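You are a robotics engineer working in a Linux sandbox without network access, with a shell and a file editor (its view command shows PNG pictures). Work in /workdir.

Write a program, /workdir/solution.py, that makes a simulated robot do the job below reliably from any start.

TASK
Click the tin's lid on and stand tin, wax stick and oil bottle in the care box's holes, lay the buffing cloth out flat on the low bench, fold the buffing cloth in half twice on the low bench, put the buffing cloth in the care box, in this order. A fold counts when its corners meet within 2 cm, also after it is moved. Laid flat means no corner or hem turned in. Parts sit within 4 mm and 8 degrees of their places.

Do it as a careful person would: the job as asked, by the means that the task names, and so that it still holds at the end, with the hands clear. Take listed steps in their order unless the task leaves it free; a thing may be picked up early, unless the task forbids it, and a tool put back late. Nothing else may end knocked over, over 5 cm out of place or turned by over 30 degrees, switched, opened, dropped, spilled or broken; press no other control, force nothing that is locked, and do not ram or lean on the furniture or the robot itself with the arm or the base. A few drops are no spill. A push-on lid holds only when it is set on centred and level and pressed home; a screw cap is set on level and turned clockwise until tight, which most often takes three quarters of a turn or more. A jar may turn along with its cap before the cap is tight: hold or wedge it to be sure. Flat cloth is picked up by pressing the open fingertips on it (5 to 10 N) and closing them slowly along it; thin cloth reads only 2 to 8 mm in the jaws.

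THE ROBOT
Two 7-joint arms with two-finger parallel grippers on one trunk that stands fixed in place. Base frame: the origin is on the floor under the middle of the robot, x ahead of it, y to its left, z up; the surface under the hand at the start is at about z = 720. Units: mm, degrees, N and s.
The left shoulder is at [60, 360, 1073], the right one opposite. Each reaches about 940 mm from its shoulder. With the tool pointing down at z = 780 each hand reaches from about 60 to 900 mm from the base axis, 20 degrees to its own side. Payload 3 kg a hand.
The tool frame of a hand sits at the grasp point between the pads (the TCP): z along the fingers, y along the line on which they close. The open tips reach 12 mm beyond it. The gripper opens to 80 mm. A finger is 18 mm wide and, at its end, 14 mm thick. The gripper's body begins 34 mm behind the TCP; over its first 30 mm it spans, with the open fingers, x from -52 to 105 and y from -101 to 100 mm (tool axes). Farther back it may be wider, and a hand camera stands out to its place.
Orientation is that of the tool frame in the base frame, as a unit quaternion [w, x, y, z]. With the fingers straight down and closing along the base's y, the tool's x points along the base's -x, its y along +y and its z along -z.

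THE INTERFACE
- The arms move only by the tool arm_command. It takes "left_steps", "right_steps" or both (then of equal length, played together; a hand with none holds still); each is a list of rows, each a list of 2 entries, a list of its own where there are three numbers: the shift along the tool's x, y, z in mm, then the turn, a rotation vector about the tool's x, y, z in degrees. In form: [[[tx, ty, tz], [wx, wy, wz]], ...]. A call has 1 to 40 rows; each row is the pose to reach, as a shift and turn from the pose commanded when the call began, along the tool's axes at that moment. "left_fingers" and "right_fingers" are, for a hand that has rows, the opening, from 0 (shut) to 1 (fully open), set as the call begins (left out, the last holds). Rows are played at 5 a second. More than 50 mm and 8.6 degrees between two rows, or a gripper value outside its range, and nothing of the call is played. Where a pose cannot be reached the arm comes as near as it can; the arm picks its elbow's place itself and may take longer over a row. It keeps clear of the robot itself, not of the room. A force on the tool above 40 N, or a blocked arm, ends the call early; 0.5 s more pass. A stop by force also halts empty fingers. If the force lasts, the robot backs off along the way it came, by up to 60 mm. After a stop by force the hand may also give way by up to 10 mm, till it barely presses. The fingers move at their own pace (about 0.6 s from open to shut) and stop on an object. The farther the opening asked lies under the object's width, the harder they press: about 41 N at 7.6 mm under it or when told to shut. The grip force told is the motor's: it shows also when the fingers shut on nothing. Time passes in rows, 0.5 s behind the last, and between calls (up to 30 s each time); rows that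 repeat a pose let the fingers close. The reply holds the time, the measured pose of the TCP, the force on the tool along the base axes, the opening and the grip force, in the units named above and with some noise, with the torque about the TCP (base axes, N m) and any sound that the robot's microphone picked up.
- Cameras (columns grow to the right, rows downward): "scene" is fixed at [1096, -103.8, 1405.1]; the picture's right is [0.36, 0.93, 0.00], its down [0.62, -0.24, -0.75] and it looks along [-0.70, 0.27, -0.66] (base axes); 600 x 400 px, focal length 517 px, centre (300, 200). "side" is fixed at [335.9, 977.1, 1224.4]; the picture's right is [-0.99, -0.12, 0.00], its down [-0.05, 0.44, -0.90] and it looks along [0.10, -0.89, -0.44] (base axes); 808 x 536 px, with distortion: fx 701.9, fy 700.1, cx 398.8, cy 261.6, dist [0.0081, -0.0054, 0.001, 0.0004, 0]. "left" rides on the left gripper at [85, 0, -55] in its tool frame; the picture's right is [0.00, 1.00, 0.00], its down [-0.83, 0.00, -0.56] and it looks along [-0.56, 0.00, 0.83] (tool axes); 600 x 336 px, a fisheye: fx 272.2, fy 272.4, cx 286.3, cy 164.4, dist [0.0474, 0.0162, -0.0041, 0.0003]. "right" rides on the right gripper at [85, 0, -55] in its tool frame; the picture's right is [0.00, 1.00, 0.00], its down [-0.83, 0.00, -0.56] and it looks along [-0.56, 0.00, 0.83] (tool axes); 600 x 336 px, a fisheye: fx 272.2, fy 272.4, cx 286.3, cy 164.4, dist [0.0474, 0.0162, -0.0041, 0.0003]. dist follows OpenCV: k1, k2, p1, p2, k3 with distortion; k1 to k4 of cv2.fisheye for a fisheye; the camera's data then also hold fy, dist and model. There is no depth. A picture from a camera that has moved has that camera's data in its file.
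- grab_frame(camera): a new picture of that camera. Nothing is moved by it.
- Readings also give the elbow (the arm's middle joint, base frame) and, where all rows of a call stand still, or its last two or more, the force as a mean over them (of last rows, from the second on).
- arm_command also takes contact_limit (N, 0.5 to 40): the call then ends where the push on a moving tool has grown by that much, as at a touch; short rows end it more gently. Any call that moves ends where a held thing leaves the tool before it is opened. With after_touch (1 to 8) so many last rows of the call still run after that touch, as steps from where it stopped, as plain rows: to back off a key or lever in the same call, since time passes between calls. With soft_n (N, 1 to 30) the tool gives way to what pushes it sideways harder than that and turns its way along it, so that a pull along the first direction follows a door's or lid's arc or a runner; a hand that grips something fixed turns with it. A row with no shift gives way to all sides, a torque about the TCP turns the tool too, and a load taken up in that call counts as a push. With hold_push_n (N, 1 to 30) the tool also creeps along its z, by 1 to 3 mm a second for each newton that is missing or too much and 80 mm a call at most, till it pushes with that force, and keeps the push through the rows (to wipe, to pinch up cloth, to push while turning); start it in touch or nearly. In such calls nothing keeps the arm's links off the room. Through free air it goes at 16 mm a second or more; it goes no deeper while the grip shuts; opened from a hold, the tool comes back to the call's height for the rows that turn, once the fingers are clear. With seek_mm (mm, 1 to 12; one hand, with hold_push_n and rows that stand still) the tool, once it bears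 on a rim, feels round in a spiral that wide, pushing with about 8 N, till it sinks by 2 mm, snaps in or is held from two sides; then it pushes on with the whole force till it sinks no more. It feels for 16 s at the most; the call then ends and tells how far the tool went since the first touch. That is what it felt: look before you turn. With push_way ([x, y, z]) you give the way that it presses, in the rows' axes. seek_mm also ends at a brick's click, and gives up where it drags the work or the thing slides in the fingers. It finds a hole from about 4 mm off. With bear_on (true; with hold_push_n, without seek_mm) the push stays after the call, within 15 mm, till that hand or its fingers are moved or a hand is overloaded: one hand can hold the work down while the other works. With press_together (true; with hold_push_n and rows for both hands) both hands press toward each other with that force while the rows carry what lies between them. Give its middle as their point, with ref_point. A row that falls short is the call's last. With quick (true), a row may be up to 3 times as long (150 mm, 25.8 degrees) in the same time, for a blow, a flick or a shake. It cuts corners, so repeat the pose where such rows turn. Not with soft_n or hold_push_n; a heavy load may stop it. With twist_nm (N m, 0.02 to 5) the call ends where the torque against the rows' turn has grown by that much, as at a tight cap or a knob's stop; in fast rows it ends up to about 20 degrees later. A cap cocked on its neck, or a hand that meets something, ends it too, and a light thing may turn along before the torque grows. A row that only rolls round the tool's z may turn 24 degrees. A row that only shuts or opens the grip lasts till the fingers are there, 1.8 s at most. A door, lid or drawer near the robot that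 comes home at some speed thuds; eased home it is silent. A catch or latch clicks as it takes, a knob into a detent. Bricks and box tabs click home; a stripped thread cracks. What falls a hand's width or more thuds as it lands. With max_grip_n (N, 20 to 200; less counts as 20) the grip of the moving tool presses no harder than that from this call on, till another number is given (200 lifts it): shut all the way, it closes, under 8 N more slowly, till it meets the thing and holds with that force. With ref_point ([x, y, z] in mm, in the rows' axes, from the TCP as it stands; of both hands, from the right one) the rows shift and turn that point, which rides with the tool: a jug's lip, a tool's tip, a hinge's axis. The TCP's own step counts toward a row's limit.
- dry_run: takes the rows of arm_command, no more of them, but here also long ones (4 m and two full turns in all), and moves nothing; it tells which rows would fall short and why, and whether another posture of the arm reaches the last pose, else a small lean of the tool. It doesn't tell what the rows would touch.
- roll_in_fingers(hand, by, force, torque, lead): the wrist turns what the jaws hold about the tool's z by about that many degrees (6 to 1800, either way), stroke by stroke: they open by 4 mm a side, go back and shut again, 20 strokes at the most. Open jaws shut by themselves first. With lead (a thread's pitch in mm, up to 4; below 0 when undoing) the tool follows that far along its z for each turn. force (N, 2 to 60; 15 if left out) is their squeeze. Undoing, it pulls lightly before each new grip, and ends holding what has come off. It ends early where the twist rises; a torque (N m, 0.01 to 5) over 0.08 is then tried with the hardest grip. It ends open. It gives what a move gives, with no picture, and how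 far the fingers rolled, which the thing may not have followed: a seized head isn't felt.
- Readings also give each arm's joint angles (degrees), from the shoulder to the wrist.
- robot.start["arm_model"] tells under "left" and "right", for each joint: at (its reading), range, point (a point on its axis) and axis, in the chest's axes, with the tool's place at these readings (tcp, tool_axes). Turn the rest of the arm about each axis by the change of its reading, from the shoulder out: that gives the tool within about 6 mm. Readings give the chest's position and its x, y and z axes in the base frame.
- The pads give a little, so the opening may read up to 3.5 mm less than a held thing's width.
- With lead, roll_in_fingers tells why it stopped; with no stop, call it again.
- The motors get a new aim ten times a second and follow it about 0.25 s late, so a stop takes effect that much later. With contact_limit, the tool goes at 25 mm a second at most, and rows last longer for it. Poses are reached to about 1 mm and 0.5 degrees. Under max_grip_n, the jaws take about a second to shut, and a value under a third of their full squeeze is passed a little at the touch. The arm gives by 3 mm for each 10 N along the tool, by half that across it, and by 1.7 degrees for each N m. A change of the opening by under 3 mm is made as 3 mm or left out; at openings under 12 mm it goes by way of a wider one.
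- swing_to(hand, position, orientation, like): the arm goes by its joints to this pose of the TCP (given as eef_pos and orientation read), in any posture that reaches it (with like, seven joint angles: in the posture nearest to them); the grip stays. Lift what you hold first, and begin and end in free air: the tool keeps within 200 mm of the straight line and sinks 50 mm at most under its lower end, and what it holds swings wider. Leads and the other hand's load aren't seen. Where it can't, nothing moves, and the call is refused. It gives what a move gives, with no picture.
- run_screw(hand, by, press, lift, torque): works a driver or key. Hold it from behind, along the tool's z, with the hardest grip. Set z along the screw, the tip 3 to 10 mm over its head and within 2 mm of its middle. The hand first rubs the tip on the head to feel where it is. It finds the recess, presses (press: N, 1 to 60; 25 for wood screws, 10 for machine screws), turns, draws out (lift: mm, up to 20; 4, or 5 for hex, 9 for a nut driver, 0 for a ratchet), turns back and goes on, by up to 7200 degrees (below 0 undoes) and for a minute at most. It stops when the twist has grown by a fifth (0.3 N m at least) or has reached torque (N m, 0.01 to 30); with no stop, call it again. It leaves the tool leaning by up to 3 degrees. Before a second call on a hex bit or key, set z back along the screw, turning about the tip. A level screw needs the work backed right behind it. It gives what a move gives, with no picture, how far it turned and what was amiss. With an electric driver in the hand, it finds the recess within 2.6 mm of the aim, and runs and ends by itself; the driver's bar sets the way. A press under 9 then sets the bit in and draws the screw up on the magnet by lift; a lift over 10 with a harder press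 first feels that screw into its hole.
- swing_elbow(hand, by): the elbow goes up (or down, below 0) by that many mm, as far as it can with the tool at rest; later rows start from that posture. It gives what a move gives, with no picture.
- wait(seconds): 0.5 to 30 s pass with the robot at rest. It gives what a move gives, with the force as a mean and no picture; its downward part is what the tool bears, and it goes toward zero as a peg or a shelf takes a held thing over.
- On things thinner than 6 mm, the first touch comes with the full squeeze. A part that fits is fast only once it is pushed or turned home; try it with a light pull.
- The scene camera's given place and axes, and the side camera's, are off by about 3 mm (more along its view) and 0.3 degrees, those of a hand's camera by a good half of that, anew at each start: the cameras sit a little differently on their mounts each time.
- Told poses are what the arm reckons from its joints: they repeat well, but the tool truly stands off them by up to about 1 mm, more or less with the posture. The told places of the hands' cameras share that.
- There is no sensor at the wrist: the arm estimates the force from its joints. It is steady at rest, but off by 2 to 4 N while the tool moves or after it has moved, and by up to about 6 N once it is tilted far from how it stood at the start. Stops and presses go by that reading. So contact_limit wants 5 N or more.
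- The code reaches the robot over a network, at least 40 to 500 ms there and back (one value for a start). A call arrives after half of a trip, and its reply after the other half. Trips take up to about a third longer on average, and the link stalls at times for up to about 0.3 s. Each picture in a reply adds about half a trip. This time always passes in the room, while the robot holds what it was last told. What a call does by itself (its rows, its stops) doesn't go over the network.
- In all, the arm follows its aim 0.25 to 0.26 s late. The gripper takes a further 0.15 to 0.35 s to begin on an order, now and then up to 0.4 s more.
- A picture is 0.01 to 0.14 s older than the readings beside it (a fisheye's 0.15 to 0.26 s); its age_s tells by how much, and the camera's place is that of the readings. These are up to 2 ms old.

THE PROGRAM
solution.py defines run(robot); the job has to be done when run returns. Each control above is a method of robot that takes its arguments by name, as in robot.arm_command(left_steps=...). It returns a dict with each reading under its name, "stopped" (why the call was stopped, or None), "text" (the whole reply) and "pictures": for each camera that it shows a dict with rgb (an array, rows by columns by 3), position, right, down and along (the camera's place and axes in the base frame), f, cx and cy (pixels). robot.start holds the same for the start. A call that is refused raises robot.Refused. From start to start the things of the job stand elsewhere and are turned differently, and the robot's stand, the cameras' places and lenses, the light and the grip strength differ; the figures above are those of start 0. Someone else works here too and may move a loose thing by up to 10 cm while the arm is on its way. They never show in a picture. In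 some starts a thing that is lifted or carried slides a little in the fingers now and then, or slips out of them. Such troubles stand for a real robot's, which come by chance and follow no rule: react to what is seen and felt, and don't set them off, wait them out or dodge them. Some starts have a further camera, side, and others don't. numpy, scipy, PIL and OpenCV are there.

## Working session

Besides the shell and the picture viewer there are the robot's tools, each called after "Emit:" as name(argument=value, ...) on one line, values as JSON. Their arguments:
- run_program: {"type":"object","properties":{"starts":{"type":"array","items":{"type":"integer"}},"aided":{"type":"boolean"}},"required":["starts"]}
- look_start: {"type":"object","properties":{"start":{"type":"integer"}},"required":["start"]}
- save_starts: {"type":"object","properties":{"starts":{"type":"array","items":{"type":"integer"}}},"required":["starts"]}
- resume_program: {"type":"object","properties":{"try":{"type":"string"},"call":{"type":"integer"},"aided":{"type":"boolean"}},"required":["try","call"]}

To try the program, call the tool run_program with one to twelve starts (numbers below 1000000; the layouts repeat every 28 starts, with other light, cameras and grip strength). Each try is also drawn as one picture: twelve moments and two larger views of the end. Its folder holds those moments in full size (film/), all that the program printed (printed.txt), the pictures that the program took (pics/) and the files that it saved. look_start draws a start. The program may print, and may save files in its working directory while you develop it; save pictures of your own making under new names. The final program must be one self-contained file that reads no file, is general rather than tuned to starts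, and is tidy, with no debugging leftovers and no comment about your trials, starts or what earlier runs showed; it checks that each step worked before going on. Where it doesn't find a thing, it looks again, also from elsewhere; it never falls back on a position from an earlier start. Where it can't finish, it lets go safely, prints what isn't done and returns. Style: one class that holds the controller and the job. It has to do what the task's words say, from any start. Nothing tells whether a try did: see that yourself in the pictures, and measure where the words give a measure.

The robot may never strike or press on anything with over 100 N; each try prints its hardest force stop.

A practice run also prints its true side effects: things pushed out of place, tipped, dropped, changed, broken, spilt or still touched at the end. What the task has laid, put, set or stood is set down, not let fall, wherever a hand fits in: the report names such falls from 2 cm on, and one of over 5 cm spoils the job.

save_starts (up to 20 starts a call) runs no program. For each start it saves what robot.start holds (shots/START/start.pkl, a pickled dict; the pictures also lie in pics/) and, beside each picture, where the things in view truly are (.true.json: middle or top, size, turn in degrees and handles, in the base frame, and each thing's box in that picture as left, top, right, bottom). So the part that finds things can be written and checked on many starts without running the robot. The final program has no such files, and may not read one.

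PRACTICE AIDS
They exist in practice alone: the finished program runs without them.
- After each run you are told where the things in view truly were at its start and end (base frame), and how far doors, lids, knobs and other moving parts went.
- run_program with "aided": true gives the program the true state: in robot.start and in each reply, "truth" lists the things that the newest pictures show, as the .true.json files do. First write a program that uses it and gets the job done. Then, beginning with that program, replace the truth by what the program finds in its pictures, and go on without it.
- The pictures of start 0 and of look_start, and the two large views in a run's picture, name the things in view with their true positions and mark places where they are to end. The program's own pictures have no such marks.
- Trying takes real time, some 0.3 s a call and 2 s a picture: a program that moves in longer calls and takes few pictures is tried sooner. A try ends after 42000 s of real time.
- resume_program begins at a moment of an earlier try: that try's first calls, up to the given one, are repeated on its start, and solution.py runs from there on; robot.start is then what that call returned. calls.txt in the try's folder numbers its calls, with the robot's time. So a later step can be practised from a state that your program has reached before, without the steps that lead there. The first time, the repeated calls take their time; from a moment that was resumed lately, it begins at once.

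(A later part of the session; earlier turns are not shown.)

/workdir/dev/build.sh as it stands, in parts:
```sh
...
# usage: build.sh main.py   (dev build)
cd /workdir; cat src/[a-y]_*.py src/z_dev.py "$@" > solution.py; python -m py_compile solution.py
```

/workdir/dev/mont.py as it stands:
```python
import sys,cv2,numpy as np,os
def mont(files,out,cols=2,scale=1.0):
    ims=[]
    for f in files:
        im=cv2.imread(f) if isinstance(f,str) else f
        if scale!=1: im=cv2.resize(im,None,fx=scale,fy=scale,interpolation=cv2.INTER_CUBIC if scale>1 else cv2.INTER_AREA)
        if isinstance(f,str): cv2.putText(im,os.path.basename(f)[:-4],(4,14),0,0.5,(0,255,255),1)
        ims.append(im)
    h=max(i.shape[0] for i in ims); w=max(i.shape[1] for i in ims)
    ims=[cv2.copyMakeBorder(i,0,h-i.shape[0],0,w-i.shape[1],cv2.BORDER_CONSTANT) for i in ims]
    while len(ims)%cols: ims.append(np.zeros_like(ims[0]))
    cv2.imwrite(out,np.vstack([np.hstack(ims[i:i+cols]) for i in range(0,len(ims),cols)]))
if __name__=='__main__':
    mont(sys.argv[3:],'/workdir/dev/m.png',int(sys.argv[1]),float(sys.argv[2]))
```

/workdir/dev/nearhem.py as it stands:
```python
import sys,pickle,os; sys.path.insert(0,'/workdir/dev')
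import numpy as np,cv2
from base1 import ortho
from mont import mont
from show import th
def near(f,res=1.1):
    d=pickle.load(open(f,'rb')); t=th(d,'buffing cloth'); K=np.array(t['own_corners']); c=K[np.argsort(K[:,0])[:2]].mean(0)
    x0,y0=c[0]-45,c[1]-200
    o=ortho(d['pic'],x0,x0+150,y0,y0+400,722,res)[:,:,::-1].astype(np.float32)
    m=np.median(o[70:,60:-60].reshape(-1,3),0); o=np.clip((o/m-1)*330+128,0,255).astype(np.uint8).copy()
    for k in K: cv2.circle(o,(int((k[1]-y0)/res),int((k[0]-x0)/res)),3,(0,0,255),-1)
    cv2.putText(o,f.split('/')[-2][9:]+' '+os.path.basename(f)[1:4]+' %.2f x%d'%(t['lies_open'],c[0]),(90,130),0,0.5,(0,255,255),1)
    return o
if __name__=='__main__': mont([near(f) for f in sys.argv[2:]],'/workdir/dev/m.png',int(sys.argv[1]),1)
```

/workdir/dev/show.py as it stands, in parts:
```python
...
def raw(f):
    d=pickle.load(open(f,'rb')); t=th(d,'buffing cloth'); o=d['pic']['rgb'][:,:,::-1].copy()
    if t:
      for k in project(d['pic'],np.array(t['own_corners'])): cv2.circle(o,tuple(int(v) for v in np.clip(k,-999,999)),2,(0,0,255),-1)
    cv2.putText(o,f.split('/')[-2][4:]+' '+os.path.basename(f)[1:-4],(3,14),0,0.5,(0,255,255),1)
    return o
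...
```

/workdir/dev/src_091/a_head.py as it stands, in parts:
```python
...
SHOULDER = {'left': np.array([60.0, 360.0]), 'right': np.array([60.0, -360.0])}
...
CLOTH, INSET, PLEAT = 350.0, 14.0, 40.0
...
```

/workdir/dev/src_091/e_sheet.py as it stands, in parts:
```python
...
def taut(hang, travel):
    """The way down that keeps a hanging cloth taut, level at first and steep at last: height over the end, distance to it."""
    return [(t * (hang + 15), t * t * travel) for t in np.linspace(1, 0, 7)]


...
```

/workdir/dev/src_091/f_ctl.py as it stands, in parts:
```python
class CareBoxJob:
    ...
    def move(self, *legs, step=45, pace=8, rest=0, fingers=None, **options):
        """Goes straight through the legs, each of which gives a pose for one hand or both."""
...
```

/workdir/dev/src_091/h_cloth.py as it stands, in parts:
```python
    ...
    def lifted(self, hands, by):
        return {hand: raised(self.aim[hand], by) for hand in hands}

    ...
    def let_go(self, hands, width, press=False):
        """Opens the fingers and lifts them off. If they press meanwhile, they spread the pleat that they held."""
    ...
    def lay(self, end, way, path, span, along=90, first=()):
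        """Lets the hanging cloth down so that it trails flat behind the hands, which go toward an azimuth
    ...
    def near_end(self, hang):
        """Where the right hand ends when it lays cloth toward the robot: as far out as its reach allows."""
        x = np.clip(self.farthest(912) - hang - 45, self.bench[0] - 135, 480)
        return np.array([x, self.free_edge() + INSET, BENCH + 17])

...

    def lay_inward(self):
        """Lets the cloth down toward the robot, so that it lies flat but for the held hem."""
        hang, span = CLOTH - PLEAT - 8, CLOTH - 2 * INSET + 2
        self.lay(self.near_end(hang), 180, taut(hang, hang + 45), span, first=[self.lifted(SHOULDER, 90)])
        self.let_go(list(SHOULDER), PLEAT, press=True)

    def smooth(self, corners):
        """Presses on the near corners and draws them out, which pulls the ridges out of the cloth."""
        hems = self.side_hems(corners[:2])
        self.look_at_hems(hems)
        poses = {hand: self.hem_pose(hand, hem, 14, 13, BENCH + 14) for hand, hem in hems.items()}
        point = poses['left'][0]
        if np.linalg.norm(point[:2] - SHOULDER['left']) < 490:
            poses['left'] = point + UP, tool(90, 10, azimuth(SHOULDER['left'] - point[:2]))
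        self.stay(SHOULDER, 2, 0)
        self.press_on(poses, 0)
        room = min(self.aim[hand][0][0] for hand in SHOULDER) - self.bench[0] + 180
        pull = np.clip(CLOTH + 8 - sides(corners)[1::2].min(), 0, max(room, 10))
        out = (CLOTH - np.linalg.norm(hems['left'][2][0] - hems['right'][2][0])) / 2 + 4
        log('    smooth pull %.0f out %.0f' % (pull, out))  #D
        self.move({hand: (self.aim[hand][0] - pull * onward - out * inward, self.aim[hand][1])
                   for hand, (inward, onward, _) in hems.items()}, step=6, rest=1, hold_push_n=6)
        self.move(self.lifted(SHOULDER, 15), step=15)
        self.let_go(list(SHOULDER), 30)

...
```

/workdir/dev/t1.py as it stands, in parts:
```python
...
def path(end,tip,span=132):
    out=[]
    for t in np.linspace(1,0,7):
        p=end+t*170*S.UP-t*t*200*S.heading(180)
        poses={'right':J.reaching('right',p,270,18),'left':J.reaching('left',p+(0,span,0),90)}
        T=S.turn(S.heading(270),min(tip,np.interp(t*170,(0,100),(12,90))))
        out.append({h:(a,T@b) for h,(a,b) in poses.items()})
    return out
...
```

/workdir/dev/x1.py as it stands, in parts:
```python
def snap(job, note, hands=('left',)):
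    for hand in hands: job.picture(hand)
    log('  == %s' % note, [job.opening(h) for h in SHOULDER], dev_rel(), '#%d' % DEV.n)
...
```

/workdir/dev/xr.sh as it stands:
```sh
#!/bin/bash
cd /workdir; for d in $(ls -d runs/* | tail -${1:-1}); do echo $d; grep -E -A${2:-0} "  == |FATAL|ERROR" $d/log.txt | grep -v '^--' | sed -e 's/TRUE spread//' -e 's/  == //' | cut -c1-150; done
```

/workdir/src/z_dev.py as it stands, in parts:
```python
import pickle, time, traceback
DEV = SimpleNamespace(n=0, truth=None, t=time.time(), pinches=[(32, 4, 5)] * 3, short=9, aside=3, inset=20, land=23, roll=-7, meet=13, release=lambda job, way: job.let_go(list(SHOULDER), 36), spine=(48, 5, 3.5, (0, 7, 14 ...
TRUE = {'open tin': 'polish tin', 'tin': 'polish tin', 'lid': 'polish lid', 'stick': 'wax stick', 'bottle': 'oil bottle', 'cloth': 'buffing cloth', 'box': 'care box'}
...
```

```bash
cd /workdir; python dev/state.py >/dev/null; awk '/sheet area/{c++} c==6' runs/091_start273/log.txt | cut -c1-130 | sed 's/ err .* op / op /' | head -24; grep -B6 "== spine" runs/091_start252/log.txt | grep "#" | cut -c1-80; grep -A3 "== pressed" runs/091_start252/log.txt | cut -c1-80;  sed -n '213,224p' runs/091_start273/calls.txt | cut -c1-100
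```

```text
  sheet area 0.84 [340. 282. 363. 286.] stray 7 ['out'] TRUE open 0.84 top 745 sides [248, 338, 245, 342] diag [427, 413] z [3, 11
    corner [438. 179.] angle 93 [6.6 4.7]
    corner [441. 519.] angle 93 [6.3 2.8]
  #214 r t=375.2 rt=1219 n=15  at [463. 198. 827.] op 60.0 J [44, 43, 12, 94, -12, 45, -2
  #214 l t=375.2 rt=1219 n=15  at [465. 499. 828.] op 60.0 J [-4, 10, -14, 151, 8, 19, -1
  #215 picture right look_at_hems 
     cloth [[687, 174, 723], [439, 181, 731], [435, 519, 721], [680, 516, 723]] top 745.0 open 0.84
    corner [441. 184.] angle 93 [8.3 5.4]
  #216 picture left look_at_hems 
     cloth [[687, 174, 723], [439, 181, 731], [435, 519, 721], [680, 516, 723]] top 745.0 open 0.84
    corner [436. 518.] angle 100 [1.9 1.6]
  #217 r t=377.3 rt=1229 n=5  at [466. 192. 736.] op 40.0 J [44, 53, 10, 91, -14, 37, -28
  #217 l t=377.3 rt=1229 n=5  at [463. 504. 736.] op 40.0 J [-11, 28, -5, 146, 19, 7, -12
  #218 r t=379.1 rt=1240 n=6 hold_p at [466. 193. 734.] op 40.2 J [44, 54, 10, 90, -14, 3
  #218 l t=379.1 rt=1240 n=6 hold_p at [464. 504. 734.] op 40.2 J [-11, 28, -4, 146, 19, 
  #219 r t=384.9 rt=1284 n=2 hold_p at [466. 193. 734.] op 2.9 J [44, 54, 11, 90, -14, 38
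  #219 l t=384.9 rt=1284 n=2 hold_p at [464. 504. 734.] op 2.9 J [-11, 28, -4, 146, 19, 6
  #220 r t=385.9 rt=1292 n=2  at [465. 192. 748.] op 2.9 J [44, 52, 11, 91, -14, 39, -28]
  #220 l t=385.9 rt=1292 n=2  at [463. 504. 749.] op 2.9 J [-10, 25, -6, 147, 18, 8, -124
    pinched 40.0 [2.9, 2.9]
  #221 l t=389.9 rt=1324 n=17  at [ 796.  500. 1054.] op 2.9 J [-3, 41, -13, 61, 9, 78, -105
  #221 r t=389.9 rt=1324 n=17  at [ 796.  177. 1054.] op 2.9 J [30, 58, 12, 51, -15, 26, 
  #222 r t=395.1 rt=1363 n=23  at [450. 176. 737.] op 2.7 J [42, 50, 12, 97, -17, 35, -26]  
  #222 l t=395.1 rt=1363 n=23  at [451. 499. 738.] op 2.9 J [-11, 26, -4, 148, 20, 5, -12
  #587 l t=1290.0 rt=6015 n=3  at [442. 359. 745.] err [-0.1  1.  -1.9] 0.2 F [ 
  #587 r t=1290.0 rt=6015 n=3  at [454. 217. 739.] err [-0.4 -1.7 -5.8] 0.3 F [ 
  #588 picture left lift_packet 
  #589 picture right lift_packet 
  == pressed TRUE spread 19 / 19 [[0, 0, 1], [10, -1, 10], [17, 8, 5], [2, 9, 4]
  #586 l t=1288.5 rt=6000 n=4 hold_p at [442. 358. 738.] err [-0.2 -1.3  3.5] 0.
  #586 r t=1288.5 rt=6000 n=4 hold_p at [455. 219. 736.] err [ 0.6  3.4 -0.4] 0.
  #587 l t=1290.0 rt=6015 n=3  at [442. 359. 745.] err [-0.1  1.  -1.9] 0.2 F [ 
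213 370.7 s grab_frame
214 375.2 s arm_command
215 375.3 s grab_frame
216 375.4 s grab_frame
217 377.3 s arm_command
218 379.1 s arm_command
219 384.9 s arm_command
220 385.9 s arm_command
221 389.9 s arm_command
222 395.1 s arm_command
223 396.6 s arm_command
224 399.2 s arm_command
```

```bash
cd /workdir; for s in 252 255 258 263; do grep -B5 -A5 "== pressed" runs/091_start$s/log.txt | grep " l t=" | sed 's/ rt=[0-9]*//; s/ err .* F / F /; s/ J .*//' ; done; grep -h "n=2 hold_p" -B3 runs/091_start2[56]*/log.txt | grep " l t=" | sed 's/ rt=[0-9]*//; s/ at .* op / op /; s/ J .*//' | awk '{split($3,a,"="); if($4=="n=2" && $5=="hold_p") printf "%.1f(%s) ", a[2]-t, o; t=a[2]; o=$NF}' | cut -c1-900
```

```text
  #584 l t=1281.4 n=4 hold_p at [423. 357. 735.] F [-3.  2.  9.] op 47.5
  #586 l t=1288.5 n=4 hold_p at [442. 358. 738.] F [-2. -2.  7.] op 4.9
  #587 l t=1290.0 n=3  at [442. 359. 745.] F [ 0.  0. -1.] op 4.6
  #347 l t=624.8 n=4 hold_p at [422. 403. 735.] F [-3. -0.  8.] op 47.6
  #349 l t=628.4 n=4 hold_p at [442. 406. 736.] F [-4.  0.  7.] op 7.3
  #350 l t=629.7 n=3  at [441. 406. 742.] F [-1. -0. -2.] op 7.1
  #684 l t=1257.2 n=4 hold_p at [426. 403. 735.] F [-3. -0.  9.] op 47.9
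  #686 l t=1260.3 n=4 hold_p at [446. 405. 736.] F [-5.  3.  6.] op 11.8
  #687 l t=1261.6 n=3  at [446. 405. 741.] F [-0.  1. -3.] op 11.3
  #268 l t=513.0 n=4 hold_p at [430. 318. 735.] F [-2. -0.  9.] op 47.6
  #270 l t=516.2 n=4 hold_p at [449. 320. 736.] F [-3. -2.  7.] op 12.0
  #271 l t=517.6 n=3  at [449. 321. 740.] F [ 2. -1. -4.] op 11.6
  #273 l t=583.8 n=4 hold_p at [426. 334. 734.] F [-2.  1. 10.] op 47.3
  #275 l t=587.9 n=4 hold_p at [446. 334. 736.] F [-3.  1.  9.] op 10.4
  #276 l t=589.5 n=3  at [447. 334. 742.] F [0. 0. 1.] op 9.4
6.3(40.2) 2.7(39.7) 6.0(40.0) 6.2(40.2) 6.0(39.7) 6.1(39.7) 3.0(40.2) 6.0(39.7) 3.8(39.4) 1.8(2.7) 6.1(40.0) 6.1(39.7) 6.2(39.7) 6.0(39.7) 6.0(40.0) 1.7(32.1) 1.3(0.0) 1.4(0.0) 1.2(0.0) 6.0(40.0) 5.9(40.0) 6.0(40.0) 5.9(40.0) 5.9(40.0) 5.9(39.6) 2.2(39.6) 5.9(40.0) 1.5(39.6) 1.5(31.8) 1.9(32.6) 5.9(40.0) 5.9(39.6) 6.0(40.0) 6.0(40.0) 6.0(40.0) 1.5(40.0) 5.9(40.0) 5.9(39.9) 5.9(39.8) 1.7(31.8) 1.1(0.0) 1.6(40.0) 5.9(40.0) 5.8(39.8) 5.9(39.8) 5.9(40.0) 1.6(31.8) 1.1(0.0) 2.3(39.8) 1.4(39.8) 1.4(39.7) 3.1(40.0) 5.9(39.8) 5.8(40.1) 5.8(40.0) 2.6(39.7) 6.0(39.8) 5.8(39.5) 2.6(39.8) 1.2(2.9) 5.9(40.0) 2.7(39.8) 1.0(2.9) 5.9(40.0) 5.9(39.7) 1.4(32.2) 2.2(31.6) 1.5(40.0) 2.7(40.0) 5.9(40.2) 5.9(39.7) 2.9(40.2) 6.0(39.8) 1.5(40.0) 5.9(39.8) 5.9(39.5) 5.9(40.0) 6.0(39.8) 6.0(39.8) 3.0(39.6) 6.0(40.0) 6.0(40.0) 6.0(39.6) 1.5(31.6) 1.3(0.0) 6.0(40.0) 6.0(40.0) 6.0(40.0) 6.0(40.0) 2.8(39.6) 6.9(40.0)
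```

```bash
cd /workdir; for s in 252 255; do grep -A3 "== pressed" runs/091_start$s/log.txt | grep " t=" | grep hold_p| sed 's/ rt=[0-9]*//; s/ err .* F / F /; s/ J \[[^]]*\]//' | cut -c1-420 ; done; echo; for s in 252 254 256 273; do grep -B14 "== grip" runs/091_start$s/log.txt | grep " t=" | sed 's/ rt=[0-9]*//; s/ err .* F / F /; s/ J \[[^]]*\]//' | cut -c1-330 | head -8; echo; done
```

```text
  #586 l t=1288.5 n=4 hold_p at [442. 358. 738.] F [-2. -2.  7.] op 4.9  
  #586 r t=1288.5 n=4 hold_p at [455. 219. 736.] F [-3. -0.  8.] op 4.3  
  #349 l t=628.4 n=4 hold_p at [442. 406. 736.] F [-4.  0.  7.] op 7.3  
  #349 r t=628.4 n=4 hold_p at [462. 259. 734.] F [-4. -4.  9.] op 3.8  
  #686 l t=1260.3 n=4 hold_p at [446. 405. 736.] F [-5.  3.  6.] op 11.8  
  #686 r t=1260.3 n=4 hold_p at [466. 261. 735.] F [-2. -1.  8.] op 10.8  

  #543 l t=1201.8 n=5  at [384. 374. 738.] F [-1.  1.  0.] op 32.1  
  #543 r t=1201.8 n=5  at [381. 233. 738.] F [-0. -1. -1.] op 31.6  
  #544 l t=1203.8 n=6 hold_p at [384. 374. 735.] F [-2.  2.  9.] op 32.1  
  #544 r t=1203.8 n=6 hold_p at [381. 233. 737.] F [-1. -5.  7.] op 31.6  
  #545 l t=1205.5 n=2 hold_p at [384. 374. 739.] F [-2.  1. 12.] op 4.1  
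  #545 r t=1205.5 n=2 hold_p at [382. 235. 740.] F [ 1. -0.  9.] op 2.4  
  #546 l t=1206.8 n=2  at [383. 374. 753.] F [-1.  2. -0.] op 2.4  
  #546 r t=1206.8 n=2  at [382. 233. 753.] F [-0. -1. -2.] op 2.4  

  #415 l t=821.2 n=5  at [386. 464. 738.] F [-3. -2. -2.] op 31.8  
  #415 r t=821.2 n=5  at [382. 325. 738.] F [-1. -2.  0.] op 31.8  
  #416 l t=823.1 n=6 hold_p at [387. 464. 735.] F [-2. -2.  8.] op 31.8  
  #416 r t=823.1 n=6 hold_p at [383. 326. 736.] F [ 0. -4.  7.] op 31.8  
  #417 l t=824.6 n=2 hold_p at [388. 464. 738.] F [ 2. -4.  8.] op 2.2  
  #417 r t=824.6 n=2 hold_p at [383. 328. 735.] F [ 2. -1.  6.] op 1.9  
  #418 l t=825.7 n=2  at [386. 465. 751.] F [-1. -2. -2.] op 1.9  
  #418 r t=825.7 n=2  at [383. 327. 749.] F [ 2.  0. -1.] op 1.9  

  #767 l t=1418.8 n=5  at [375. 371. 738.] F [-0. -0. -0.] op 31.9  
  #767 r t=1418.8 n=5  at [378. 232. 738.] F [-0.  2. -1.] op 32.5  
  #768 l t=1420.7 n=6 hold_p at [375. 371. 735.] F [-2. -0.  8.] op 32.2  
  #768 r t=1420.7 n=6 hold_p at [378. 232. 736.] F [-3. -4.  8.] op 32.8  
  #769 l t=1422.1 n=2 hold_p at [375. 369. 737.] F [-2. -1. 11.] op 4.3  
  #769 r t=1422.1 n=2 hold_p at [378. 235. 740.] F [-2.  2. 11.] op 4.7  
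  #770 l t=1423.1 n=2  at [376. 370. 751.] F [-2. -2. -2.] op 1.8  
  #770 r t=1423.1 n=2  at [378. 233. 751.] F [ 1.  3. -2.] op 2.3  

  #452 l t=819.2 n=5  at [378. 321. 738.] F [-0. -1. -0.] op 31.7  
  #452 r t=819.2 n=5  at [380. 174. 737.] F [1. 0. 0.] op 31.8  
  #453 l t=821.0 n=6 hold_p at [378. 321. 735.] F [ 1. -0.  7.] op 31.7  
  #453 r t=821.0 n=6 hold_p at [381. 174. 736.] F [-3. -5.  9.] op 32.2  
  #454 l t=823.0 n=2 hold_p at [378. 320. 738.] F [ 1. -1.  6.] op 1.9  
  #454 r t=823.0 n=2 hold_p at [381. 176. 735.] F [ 0. -1.  7.] op 0.0  
  #455 l t=824.0 n=2  at [378. 320. 752.] F [ 2. -2. -2.] op 1.9  
  #455 r t=824.0 n=2  at [381. 174. 749.] F [ 0. -1. -0.] op 0.0  
```

```bash
cd /workdir; cp -r src dev/src_091b; python - <<'E'
import re
p='src/h_cloth.py'; s=open(p).read()
old=s[s.index("    def lay_inward(self):"):s.index("    def smooth(self")]
new='''    def lay_inward(self):
        """Lets the cloth down toward the robot, so that it lies flat but for a ridge behind the held hem.
        The hands go back a little at last, because that hem stands on its edge and would roll under."""
        hang, span = CLOTH - PLEAT - 8, CLOTH - 2 * INSET + 2
        self.lay(self.near_end(hang), 180, taut(hang, hang + 45), span, first=[self.lifted(SHOULDER, 90)])
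        DEV.snap(self, 'down')  #D
        self.move(self.lifted(SHOULDER, -3), {hand: (position + (DEV.back, 0, -3), axes) for hand, (position, axes) in self.aim.items()}, step=8)
        DEV.snap(self, 'back')  #D
        self.let_go(list(SHOULDER), PLEAT, press=True)

'''
s=s.replace(old,new); open(p,'w').write(s)
p='src/z_dev.py'; s=open(p).read()
s=s.replace("n=0, truth=None,","n=0, back=26, snap=lambda *a: 0, truth=None,"); open(p,'w').write(s)
E
dev/xb.sh 'DEV.snap = snap; job.take_sides([np.array([440., 183, 722]), np.array([436., 518, 722])]); job.lay_inward(); job.withdraw_right(); c = quad(job.see_cloth())[0]; log("  == in", dev_cloth()); job.smooth(c); job.withdraw_right(); job.see_cloth(); log("  == smooth", dev_cloth())'
```

```text
(no output)
```

Emit:
resume_program(try="091_start273", call=214, aided=true)

```text
start 273: the program ran to its end; ended at 436 s after 35 calls; force stops 3, the hardest at 40 N; side effects: none; picture: runs/092_start273/film.png
truly, at the start (base frame, mm): polish tin middle [410.0, 88.0, 754.0], turned -90.0 degrees; wax stick middle [545.0, 88.0, 768.0], turned -82.0 degrees; oil bottle middle [600.0, 88.0, 783.0], turned -90.0 degrees; polish lid middle [488.0, 88.0, 743.0], turned -90.0 degrees; buffing cloth middle [479.0, 310.0, 740.0], its own corners [[432.0, 404.0, 721.0], [480.0, 313.0, 721.0], [551.0, 194.0, 721.0], [359.0, 295.0, 721.0]], 27% lying open; low bench top [633.0, 290.0, 720.0], turned -90.0 degrees; care box top [500.0, -169.0, 743.0], turned -90.0 degrees; care box middle [500.0, -130.0, 757.0], turned -90.0 degrees; care kit board middle [500.0, -80.0, 735.0], turned -90.0 degrees
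truly, at the end (base frame, mm): polish tin middle [435.0, -15.0, 760.0], turned -109.0 degrees; wax stick middle [511.0, -14.0, 774.0], turned -90.0 degrees; oil bottle middle [571.0, -15.0, 789.0], turned -91.0 degrees; polish lid middle [435.0, -15.0, 775.0], turned -109.0 degrees; buffing cloth middle [558.0, 338.0, 721.0], its own corners [[733.0, 160.0, 723.0], [383.0, 163.0, 728.0], [384.0, 514.0, 721.0], [736.0, 510.0, 721.0]], 100% lying open; low bench top [633.0, 290.0, 720.0], turned -90.0 degrees; care box top [500.0, -169.0, 743.0], turned -90.0 degrees; care box middle [500.0, -130.0, 757.0], turned -90.0 degrees; care kit board middle [500.0, -80.0, 735.0], turned -90.0 degrees
truly, parts that move: first castor fork turns from 0 (shut) to 360 (open) degrees: 0 at the start, 0 to 0 on the way, 0 at the end; first castor wheel turns from 0 (shut) to 360 (open) degrees: -0 at the start, -0 to -0 on the way, -0 at the end
```

```bash
cd /workdir; dev/xr.sh; d=$(ls -d runs/* | tail -1); ls $d/*.pkl | xargs -n1 basename | tr '\n' ' '
```

```text
runs/092_start273
down [2.7, 1.8]  475 / 475 [[0, 0, 3], [-316, 10, 10], [-308, 361, 1], [3, 350, 1]] top 741 #10
back [2.7, 1.8]  459 / 459 [[0, 0, 3], [-291, 11, 11], [-283, 361, 1], [3, 350, 1]] top 748 #12
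in TRUE open 0.87 top 748 sides [298, 345, 298, 350] diag [464, 452] z [3, 12, 1, 1]
smooth TRUE open 1.00 top 729 sides [350, 351, 352, 350] diag [497, 495] z [3, 8, 1, 1]
p002_look_at_hems.pkl p003_look_at_hems.pkl p010_snap.pkl p012_snap.pkl p018_overlook.pkl p020_overlook.pkl p022_look_at_hems.pkl p023_look_at_hems.pkl p033_overlook.pkl p035_overlook.pkl 
```

```bash
cd /workdir; d=runs/092_start273; grep -o "rt=[0-9]*" $d/log.txt | tail -1; grep -E "smooth|stopped" $d/log.txt | sed 's/ err .* op / op /' | cut -c1-200; python - <<'E'
import sys; sys.path.insert(0,'dev')
from nearhem import *
from show import raw
import cv2, numpy as np
d='runs/092_start273/'
a=np.hstack([raw(d+'p010_snap.pkl'),raw(d+'p012_snap.pkl')])
b=np.hstack([cv2.resize(near(d+f),(600,225)) for f in ('p020_overlook.pkl','p035_overlook.pkl')])
cv2.imwrite('dev/m.png',np.vstack([a,b]))
E
```

```text
rt=2169
    smooth pull 66 out 6
  == smooth TRUE open 1.00 top 729 sides [350, 351, 352, 350] diag [497, 495] z [3, 8, 1, 1]
```

View /workdir/dev/m.png

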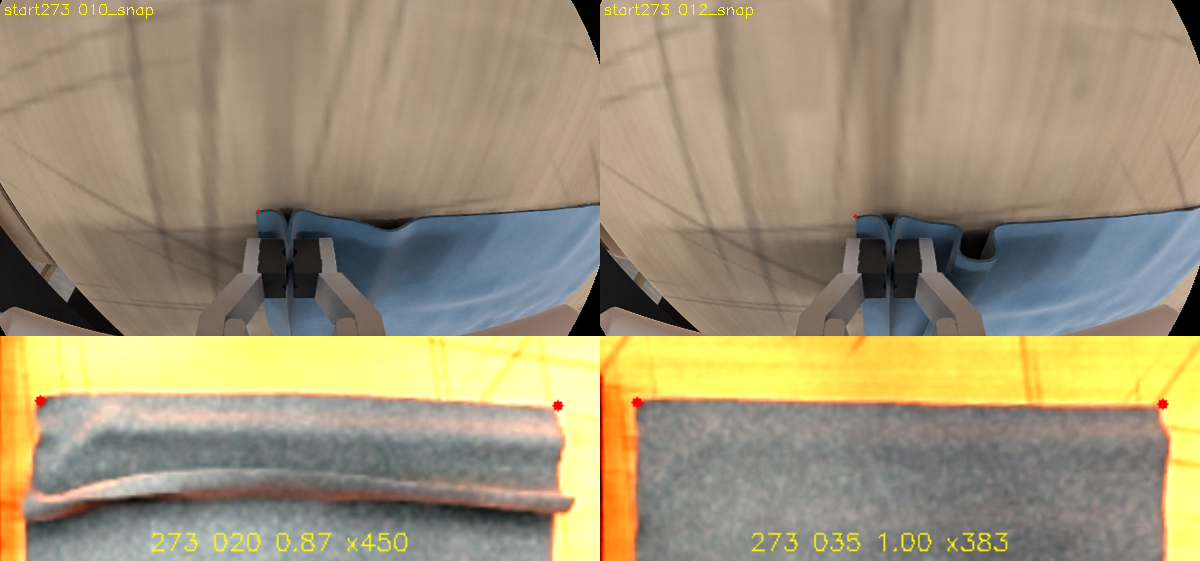

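```bash
cd /workdir; grep -oE "t=[0-9.]+ rt=[0-9]+" runs/092_start273/log.txt | uniq | tr '\n' ';'; echo; for s in 252 261 264 273; do grep -oE " t=[0-9.]+ rt=[0-9]+" runs/091_start$s/log.txt | uniq | awk -F'[= ]' '{if($3>=n){printf "%d:%d ",$3,$5; n+=200}}'; echo; done; nproc; uptime
```

```text
t=376.4 rt=1778;t=378.4 rt=1787;t=380.2 rt=1801;t=386.0 rt=1852;t=387.5 rt=1864;t=391.5 rt=1905;t=396.8 rt=1957;t=398.5 rt=1977;t=400.1 rt=1994;t=402.9 rt=2027;t=404.3 rt=2039;t=407.9 rt=2049;t=410.5 rt=2056;t=411.9 rt=2062;t=415.8 rt=2074;t=417.9 rt=2083;t=419.5 rt=2090;t=421.3 rt=2107;t=424.5 rt=2133;t=425.3 rt=2140;t=426.9 rt=2144;t=428.4 rt=2148;t=431.8 rt=2157;t=434.6 rt=2164;t=436.0 rt=2169;
2:4 200:364 405:1455 600:2543 801:3459 1000:4436 1201:5489 1401:6708 
3:5 202:463 402:1251 600:2222 800:2701 1000:3225 1200:3750 1401:4299 1600:4832 1800:5411 
2:4 200:393 401:1336 600:2145 802:3019 1000:4033 1201:5043 
2:4 202:639 400:1394 600:2107 800:3013 1002:4301 1202:5465 
2
 05:43:48 up 1 day,  3:04,  0 users,  load average: 0.00, 0.00, 0.00
```

```bash
cd /workdir; cl() { sed 's/ rt=[0-9]*//; s/ err \[[^]]*\]//; s/; the commanded.*//' | cut -c1-${1:-210}; }; echo 258; grep -B5 -m1 "^ERROR stopped" runs/091_start258/log.txt | cl; echo 256; grep -B4 "^ERROR stopped in row 6" runs/091_start256/log.txt | cl; echo 261; grep -B8 -A24 -m1 "^ERROR stopped" runs/091_start261/log.txt | grep -v "     cloth" | cl
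```

```text
258
  #388 l t=749.8 n=5  at [460. 423. 850.] 0.2 F [ 1. -5. -4.] op 3.2 J [26, 4, -34, 155, 6, 22, -103]  
  #388 r t=749.8 n=5  at [459. 183. 850.] 0.4 F [ 0.  2. -2.] op 3.2 J [37, 39, 19, 98, -17, 46, -26]  
  #389 r t=752.2 n=8  at [ 458.  183. 1082.] 0.3 F [ 0.  2. -1.] op 3.2 J [34, 24, 24, 87, -10, 72, -30]  
  #389 l t=752.2 n=8  at [ 459.  424. 1083.] 0.3 F [ 0. -3. -3.] op 3.2 J [22, -29, -29, 143, -15, 64, -87]  
  #390 l t=755.9 n=20 contac at [ 460.  502. 1082.] 0.3 F [ 0. -2. -4.] op 3.2 J [19, -27, -35, 139, -17, 64, -96] stopped in row 16 (right hand): the held thing left the tool
ERROR stopped in row 16 (right hand): the held thing left the tool
256
    corner [567. 380.] angle 87 [1.  3.7]
    end [567. 380. 723.] edge [569. 360. 723.] [[508, 377, 808], [564, 382, 722], [570, 380, 721], [506, 366, 793]]
  #792 l t=1450.5 n=6  at [555. 359. 763.] 0.6 F [-1.  0. -0.] op 2.6 J [132, -41, -136, 128, -49, 38, -56] stopped in row 6 (right hand): the force on the tool passed its limit at 40 N (the readings are from a
  #792 r t=1450.5 n=6  at [556. 228. 766.] 0.4 F [-1.  5. -2.] op 2.6 J [52, 63, -6, 65, 22, 50, -54] stopped in row 6 (right hand): the force on the tool passed its limit at 40 N (the readings are from after t
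ERROR stopped in row 6 (right hand): the force on the tool passed its limit at 40 N (the readings are from after the stop)
261
  #299 l t=529.4 n=14  at [ 587.   49. 1021.] 0.4 F [-0.  3. -0.] op 10.9 J [-89, -15, 118, 121, 16, 37, -70]  
  #299 r t=529.4 n=14  at [ 585.  -98. 1022.] 0.2 F [-1.  0. -1.] op 3.5 J [49, 3, -23, 130, 17, 29, -79]  
  #300 l t=530.7 n=1 elbow at [ 586.   49. 1021.] 0.4 F [ 0.  4. -0.] op 10.9 J [-105, -10, 135, 122, 6, 36, -64]  {'left hand out of reach, approached as far as the arm can': 'row 1'}
  #301 picture left put_in_box 
  == hanging [10.9, 3.5] TRUE spread 22 / 32 [[0, 0, 124], [8, 2, 151], [-12, -8, 128], [-7, 3, 137]] top 1037
  #302 l t=536.4 n=23  at [474.  50. 826.] 9.7 F [1. 2. 2.] op 10.9 J [-107, -23, 150, 138, 38, 14, -81] stopped in row 17 (left hand): the arm was blocked (arm near the other arm)
  #302 r t=536.4 n=23  at [474. -98. 827.] 9.2 F [-0.  1.  1.] op 3.5 J [3, 19, 27, 148, 9, 0, -72] stopped in row 17 (left hand): the arm was blocked (arm near the other arm)
ERROR stopped in row 17 (left hand): the arm was blocked (arm near the other arm)
  #303 l t=537.4 n=2  at [474.  51. 826.] 0.0 F [1. 2. 2.] op 10.9 J [-107, -23, 150, 138, 38, 14, -81]  
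  #303 r t=537.4 n=2  at [474. -98. 827.] 0.0 F [-0.  0.  0.] op 3.5 J [4, 19, 27, 148, 9, 0, -72]  
  #304 r t=538.9 n=4  at [474. -98. 980.] 0.1 F [ 0.  0. -2.] op 3.5 J [8, -3, 24, 136, 2, 46, -61]  
  #304 l t=538.9 n=4  at [474.  51. 826.] 0.0 F [0. 1. 0.] op 80.0 J [-107, -23, 150, 138, 38, 14, -81]  
  #305 l t=540.0 n=1 elbow at [474.  51. 826.] 0.0 F [1. 1. 1.] op 80.0 J [-116, -21, 158, 140, 26, 11, -73]  {'left hand out of reach, approached as far as the arm can': 'row 1'}
  #306 l t=543.8 n=16  at [ 460.  690. 1151.] 0.4 F [-0.  2.  0.] op 80.0 J [-137, 30, 110, 114, -28, 79, -78]  
  #307 r t=550.6 n=31  at [315. 351. 762.] 0.3 F [ 1. -0.  1.] op 3.1 J [57, 64, 20, 67, -23, 52, -9]  
  #308 r t=552.5 n=2  at [315. 350. 760.] 0.3 F [ 1.  0. -1.] op 59.7 J [57, 64, 20, 67, -23, 52, -9]  
  #309 r t=553.9 n=4  at [315. 350. 830.] 0.3 F [0. 1. 0.] op 59.7 J [56, 57, 22, 70, -22, 57, -10]  
  #310 r t=557.5 n=15  at [ 440. -172. 1040.] 0.4 F [ 2.  2. -1.] op 59.7 J [13, -20, 13, 144, 6, 56, -58]  
  #310 l t=557.5 n=15  at [ 460.  690. 1150.] 0.3 F [1. 0. 1.] op 80.0 J [-137, 30, 110, 114, -29, 79, -78]  
  #311 l t=561.1 n=1 swing at [ 477.  703. 1000.] 0.4 F [ 0.  1. -0.] op 80.0 J [-55, 4, 15, 125, -1, 51, -69]  
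  #312 l t=564.5 n=14  at [ 521.  390. 1096.] 0.3 F [ 1.  1. -1.] op 80.0 J [-32, -17, 38, 133, -26, 66, -74]  
  #313 picture left overlook 
  #314 l t=566.2 n=1 elbow at [ 521.  390. 1096.] 0.3 F [ 3.  2. -0.] op 80.0 J [-11, -14, 18, 132, -32, 69, -69]  {'left hand out of reach, approached as far as the arm can': 'row 1'}
  #315 l t=568.5 n=8  at [ 321.  252. 1099.] 0.3 F [ 2.  2. -0.] op 80.0 J [10, -42, 26, 150, -12, 85, -59]  
  #316 picture left overlook 
  sheet area 0.12 [115.  94. 128. 115.] stray 19 [] TRUE open 0.13 top 797 sides [29, 20, 34, 14] diag [45, 17] z [2, 7, 2, 1]
    corner [283. 328.] angle 130 [5.7 2.2]
    corner [276. 451.] angle 86 [12.2  7.7]
    corner [283. 328.] angle 130 [5.7 2.2]
    corner [276. 451.] angle 86 [12.2  7.7]
```

```bash
cd /workdir; cl() { sed 's/ rt=[0-9]*//; s/ err \[[^]]*\]//; s/; the commanded.*//' | cut -c1-${1:-210}; }; echo 273; grep -B8 -A12 -m1 "^ERROR an arm" runs/091_start273/log.txt | grep -v "     cloth" | cl 300; echo 254; grep -B16 -m1 "^ERROR the cloth is no" runs/091_start254/log.txt | cl; echo 255;  grep -B7 -m1 "^ERROR the left hand cannot" runs/091_start255/log.txt | cl 260; grep -A9 "    handle" runs/091_start255/log.txt | grep handle
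```

```text
273
  == grip 32 [1.8, 1.8] TRUE spread 352 / 352 [[0, 0, 1], [11, -6, 32], [349, 2, 2], [352, -3, 1]] top 752
  #482 l t=851.0 n=1  at [374. 320. 740.] 0.3 F [ 2. -1.  0.] op 1.8 J [103, -49, -122, 156, -99, 41, -16]  
  #482 r t=851.0 n=1  at [378. 185. 740.] 0.2 F [ 2. -1. -1.] op 1.8 J [63, 44, -2, 111, 22, 18, -51]  
  #483 l t=853.0 n=2  at [374. 320. 740.] 0.4 F [ 2. -1.  0.] op 64.3 J [103, -49, -122, 156, -99, 41, -16]  
  #483 r t=853.0 n=2  at [378. 185. 740.] 0.2 F [ 2. -1. -1.] op 63.7 J [63, 44, -2, 111, 22, 18, -51]  
  #484 l t=854.5 n=4  at [373. 321. 801.] 0.3 F [ 1. -2. -1.] op 64.3 J [90, -41, -105, 162, -84, 40, -25]  {'left hand out of reach, approached as far as the arm can': "row 4 (row 4: the arm would meet the robot's body; short by 9.0 mm and 0.0 degrees)"}
  #484 r t=854.5 n=4  at [378. 185. 810.] 0.3 F [ 1. -1. -2.] op 63.7 J [64, 34, -5, 114, 19, 24, -48]  {'left hand out of reach, approached as far as the arm can': "row 4 (row 4: the arm would meet the robot's body; short by 9.0 mm and 0.0 degrees)"}
ERROR an arm fell short
  #485 l t=855.5 n=2  at [374. 321. 801.] 0.0 F [ 1. -2. -1.] op 64.3 J [90, -41, -105, 162, -84, 40, -25]  
  #485 r t=855.5 n=2  at [378. 186. 810.] 0.3 F [ 1. -1. -2.] op 63.7 J [64, 34, -5, 114, 19, 24, -48]  
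  #486 r t=856.3 n=17  at [379. 185. 826.] 14.5 F [ 2. -1. -2.] op 63.7 J [66, 33, -7, 114, 16, 28, -46]  {'left hand out of reach, approached as far as the arm can': "row 1 (row 1: the arm would meet the robot's body; short by 37.0 mm and 1.0 degrees)"}
  #486 l t=856.3 n=17  at [374. 321. 801.] 4.2 F [ 1. -2. -1.] op 64.3 J [90, -41, -105, 162, -84, 40, -25]  {'left hand out of reach, approached as far as the arm can': "row 1 (row 1: the arm would meet the robot's body; short by 37.0 mm and 1.0 degrees)"}
ERROR (drop) an arm fell short
  #487 l t=857.5 n=2  at [374. 321. 801.] 0.0 F [ 1. -2. -1.] op 60.5 J [90, -41, -105, 162, -84, 40, -25]  
  #488 r t=858.5 n=2  at [379. 185. 826.] 0.1 F [ 2. -1. -1.] op 59.5 J [66, 33, -7, 114, 16, 28, -46]  
  #489 r t=859.9 n=4  at [378. 185. 950.] 0.1 F [ 1. -2.  0.] op 59.5 J [69, 19, -10, 113, 12, 42, -41]  
  #490 r t=863.7 n=1 swing at [ 400. -600. 1100.] 0.3 F [ 1.  0. -1.] op 59.5 J [-34, -24, -1, 140, 0, 65, -35]  
  #491 l t=864.5 n=5  at [374. 321. 801.] 0.0 F [ 1. -2. -1.] op 60.5 J [90, -41, -105, 162, -84, 40, -25]  {'left hand out of reach, approached as far as the arm can': "row 1 (row 1: the arm would meet the robot's body; short by 29.0 mm and 0.0 degrees)"}
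ERROR (attempt) rise an arm fell short
  #492 l t=865.3 n=2  at [374. 321. 801.] 0.0 F [ 1. -2. -1.] op 60.5 J [90, -41, -105, 162, -84, 40, -25]  {'left hand out of reach, approached as far as the arm can': "row 1 (row 1: the arm would meet the robot's body; short by 44.0 mm and 0.0 degrees)"}
254
  #433 l t=843.8 n=7  at [439. 458. 792.] 0.2 F [-2. -3. -1.] op 3.0 J [-36, 14, 17, 156, -21, 11, -92]  
  #433 r t=843.8 n=7  at [431. 319. 791.] 0.3 F [ 0. -0. -0.] op 1.9 J [60, 58, 1, 74, 6, 40, -31]  
  #434 picture left ply_stays 
     cloth [[439, 472, 789], [720, 476, 721], [717, 482, 721], [440, 472, 803]] top 803.0 open 0.41
  == left behind -1.00 TRUE spread 281 / 292 [[0, 0, 69], [281, 4, 1], [278, 10, 1], [1, 0, 83]] top 803
  #435 l t=849.6 n=12  at [331. 462. 941.] 0.3 F [-1. -3. -2.] op 3.0 J [-133, 69, 111, 162, -60, 86, -64]  
  #435 r t=849.6 n=12  at [323. 325. 941.] 0.3 F [1. 0. 1.] op 1.9 J [61, 38, 7, 85, 10, 52, -26]  
  #436 picture left fold_again 
     cloth [[330, 476, 939], [515, 508, 721], [512, 514, 721], [334, 476, 953]] top 953.0 open 0.29
    corner [510. 511.] angle 90 [2.6 7.8]
  == drawn [325. 395. 929.] [510. 511. 723.] [[330, 476, 939], [515, 508, 721], [512, 514, 721], [334, 476, 953]]
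  #437 l t=853.5 n=14  at [449. 494. 804.] 0.3 F [-1. -1. -0.] op 3.0 J [-104, 69, 78, 142, -82, 72, -60]  
  #437 r t=853.5 n=14  at [442. 355. 804.] 0.3 F [-0. -1.  0.] op 1.9 J [57, 68, 6, 51, 7, 54, -32]  
  #438 picture right see_edge 
     cloth [[448, 507, 801], [527, 506, 721], [525, 513, 721], [452, 508, 815]] top 815.0 open 0.25
    corner [529. 375.] angle 40 [24.8  3.7]
ERROR the cloth is no longer in its place
255
     cloth [[597, 13, 749], [589, 17, 751], [603, 18, 744], [591, 30, 752]] top 771.0 open 0.26
  sheet area 0.35 [340. 276. 259.  91.] stray 74 [] TRUE open 0.26 top 771 sides [9, 16, 19, 18] diag [9, 13] z [29, 31, 24, 32]
    corner [1547.  -90.] angle 115 [ 4.5 17. ]
    corner [1350.  187.] angle 47 [4.7 9.9]
    corner [1547.  -90.] angle 115 [ 4.5 17. ]
    corner [1350.  187.] angle 47 [4.7 9.9]
  #444 r t=784.3 n=1 swing at [ 400. -599. 1100.] 0.3 F [-1. -1.  2.] op 23.7 J [-34, -24, -1, 140, 0, 65, -35]  
ERROR the left hand cannot get at the cloth
    handle [550. 422.] taken [582. 418.]
    handle [591. -79.] taken [578. -74.]
    handle [529. 318.] taken [529. 301.]
```

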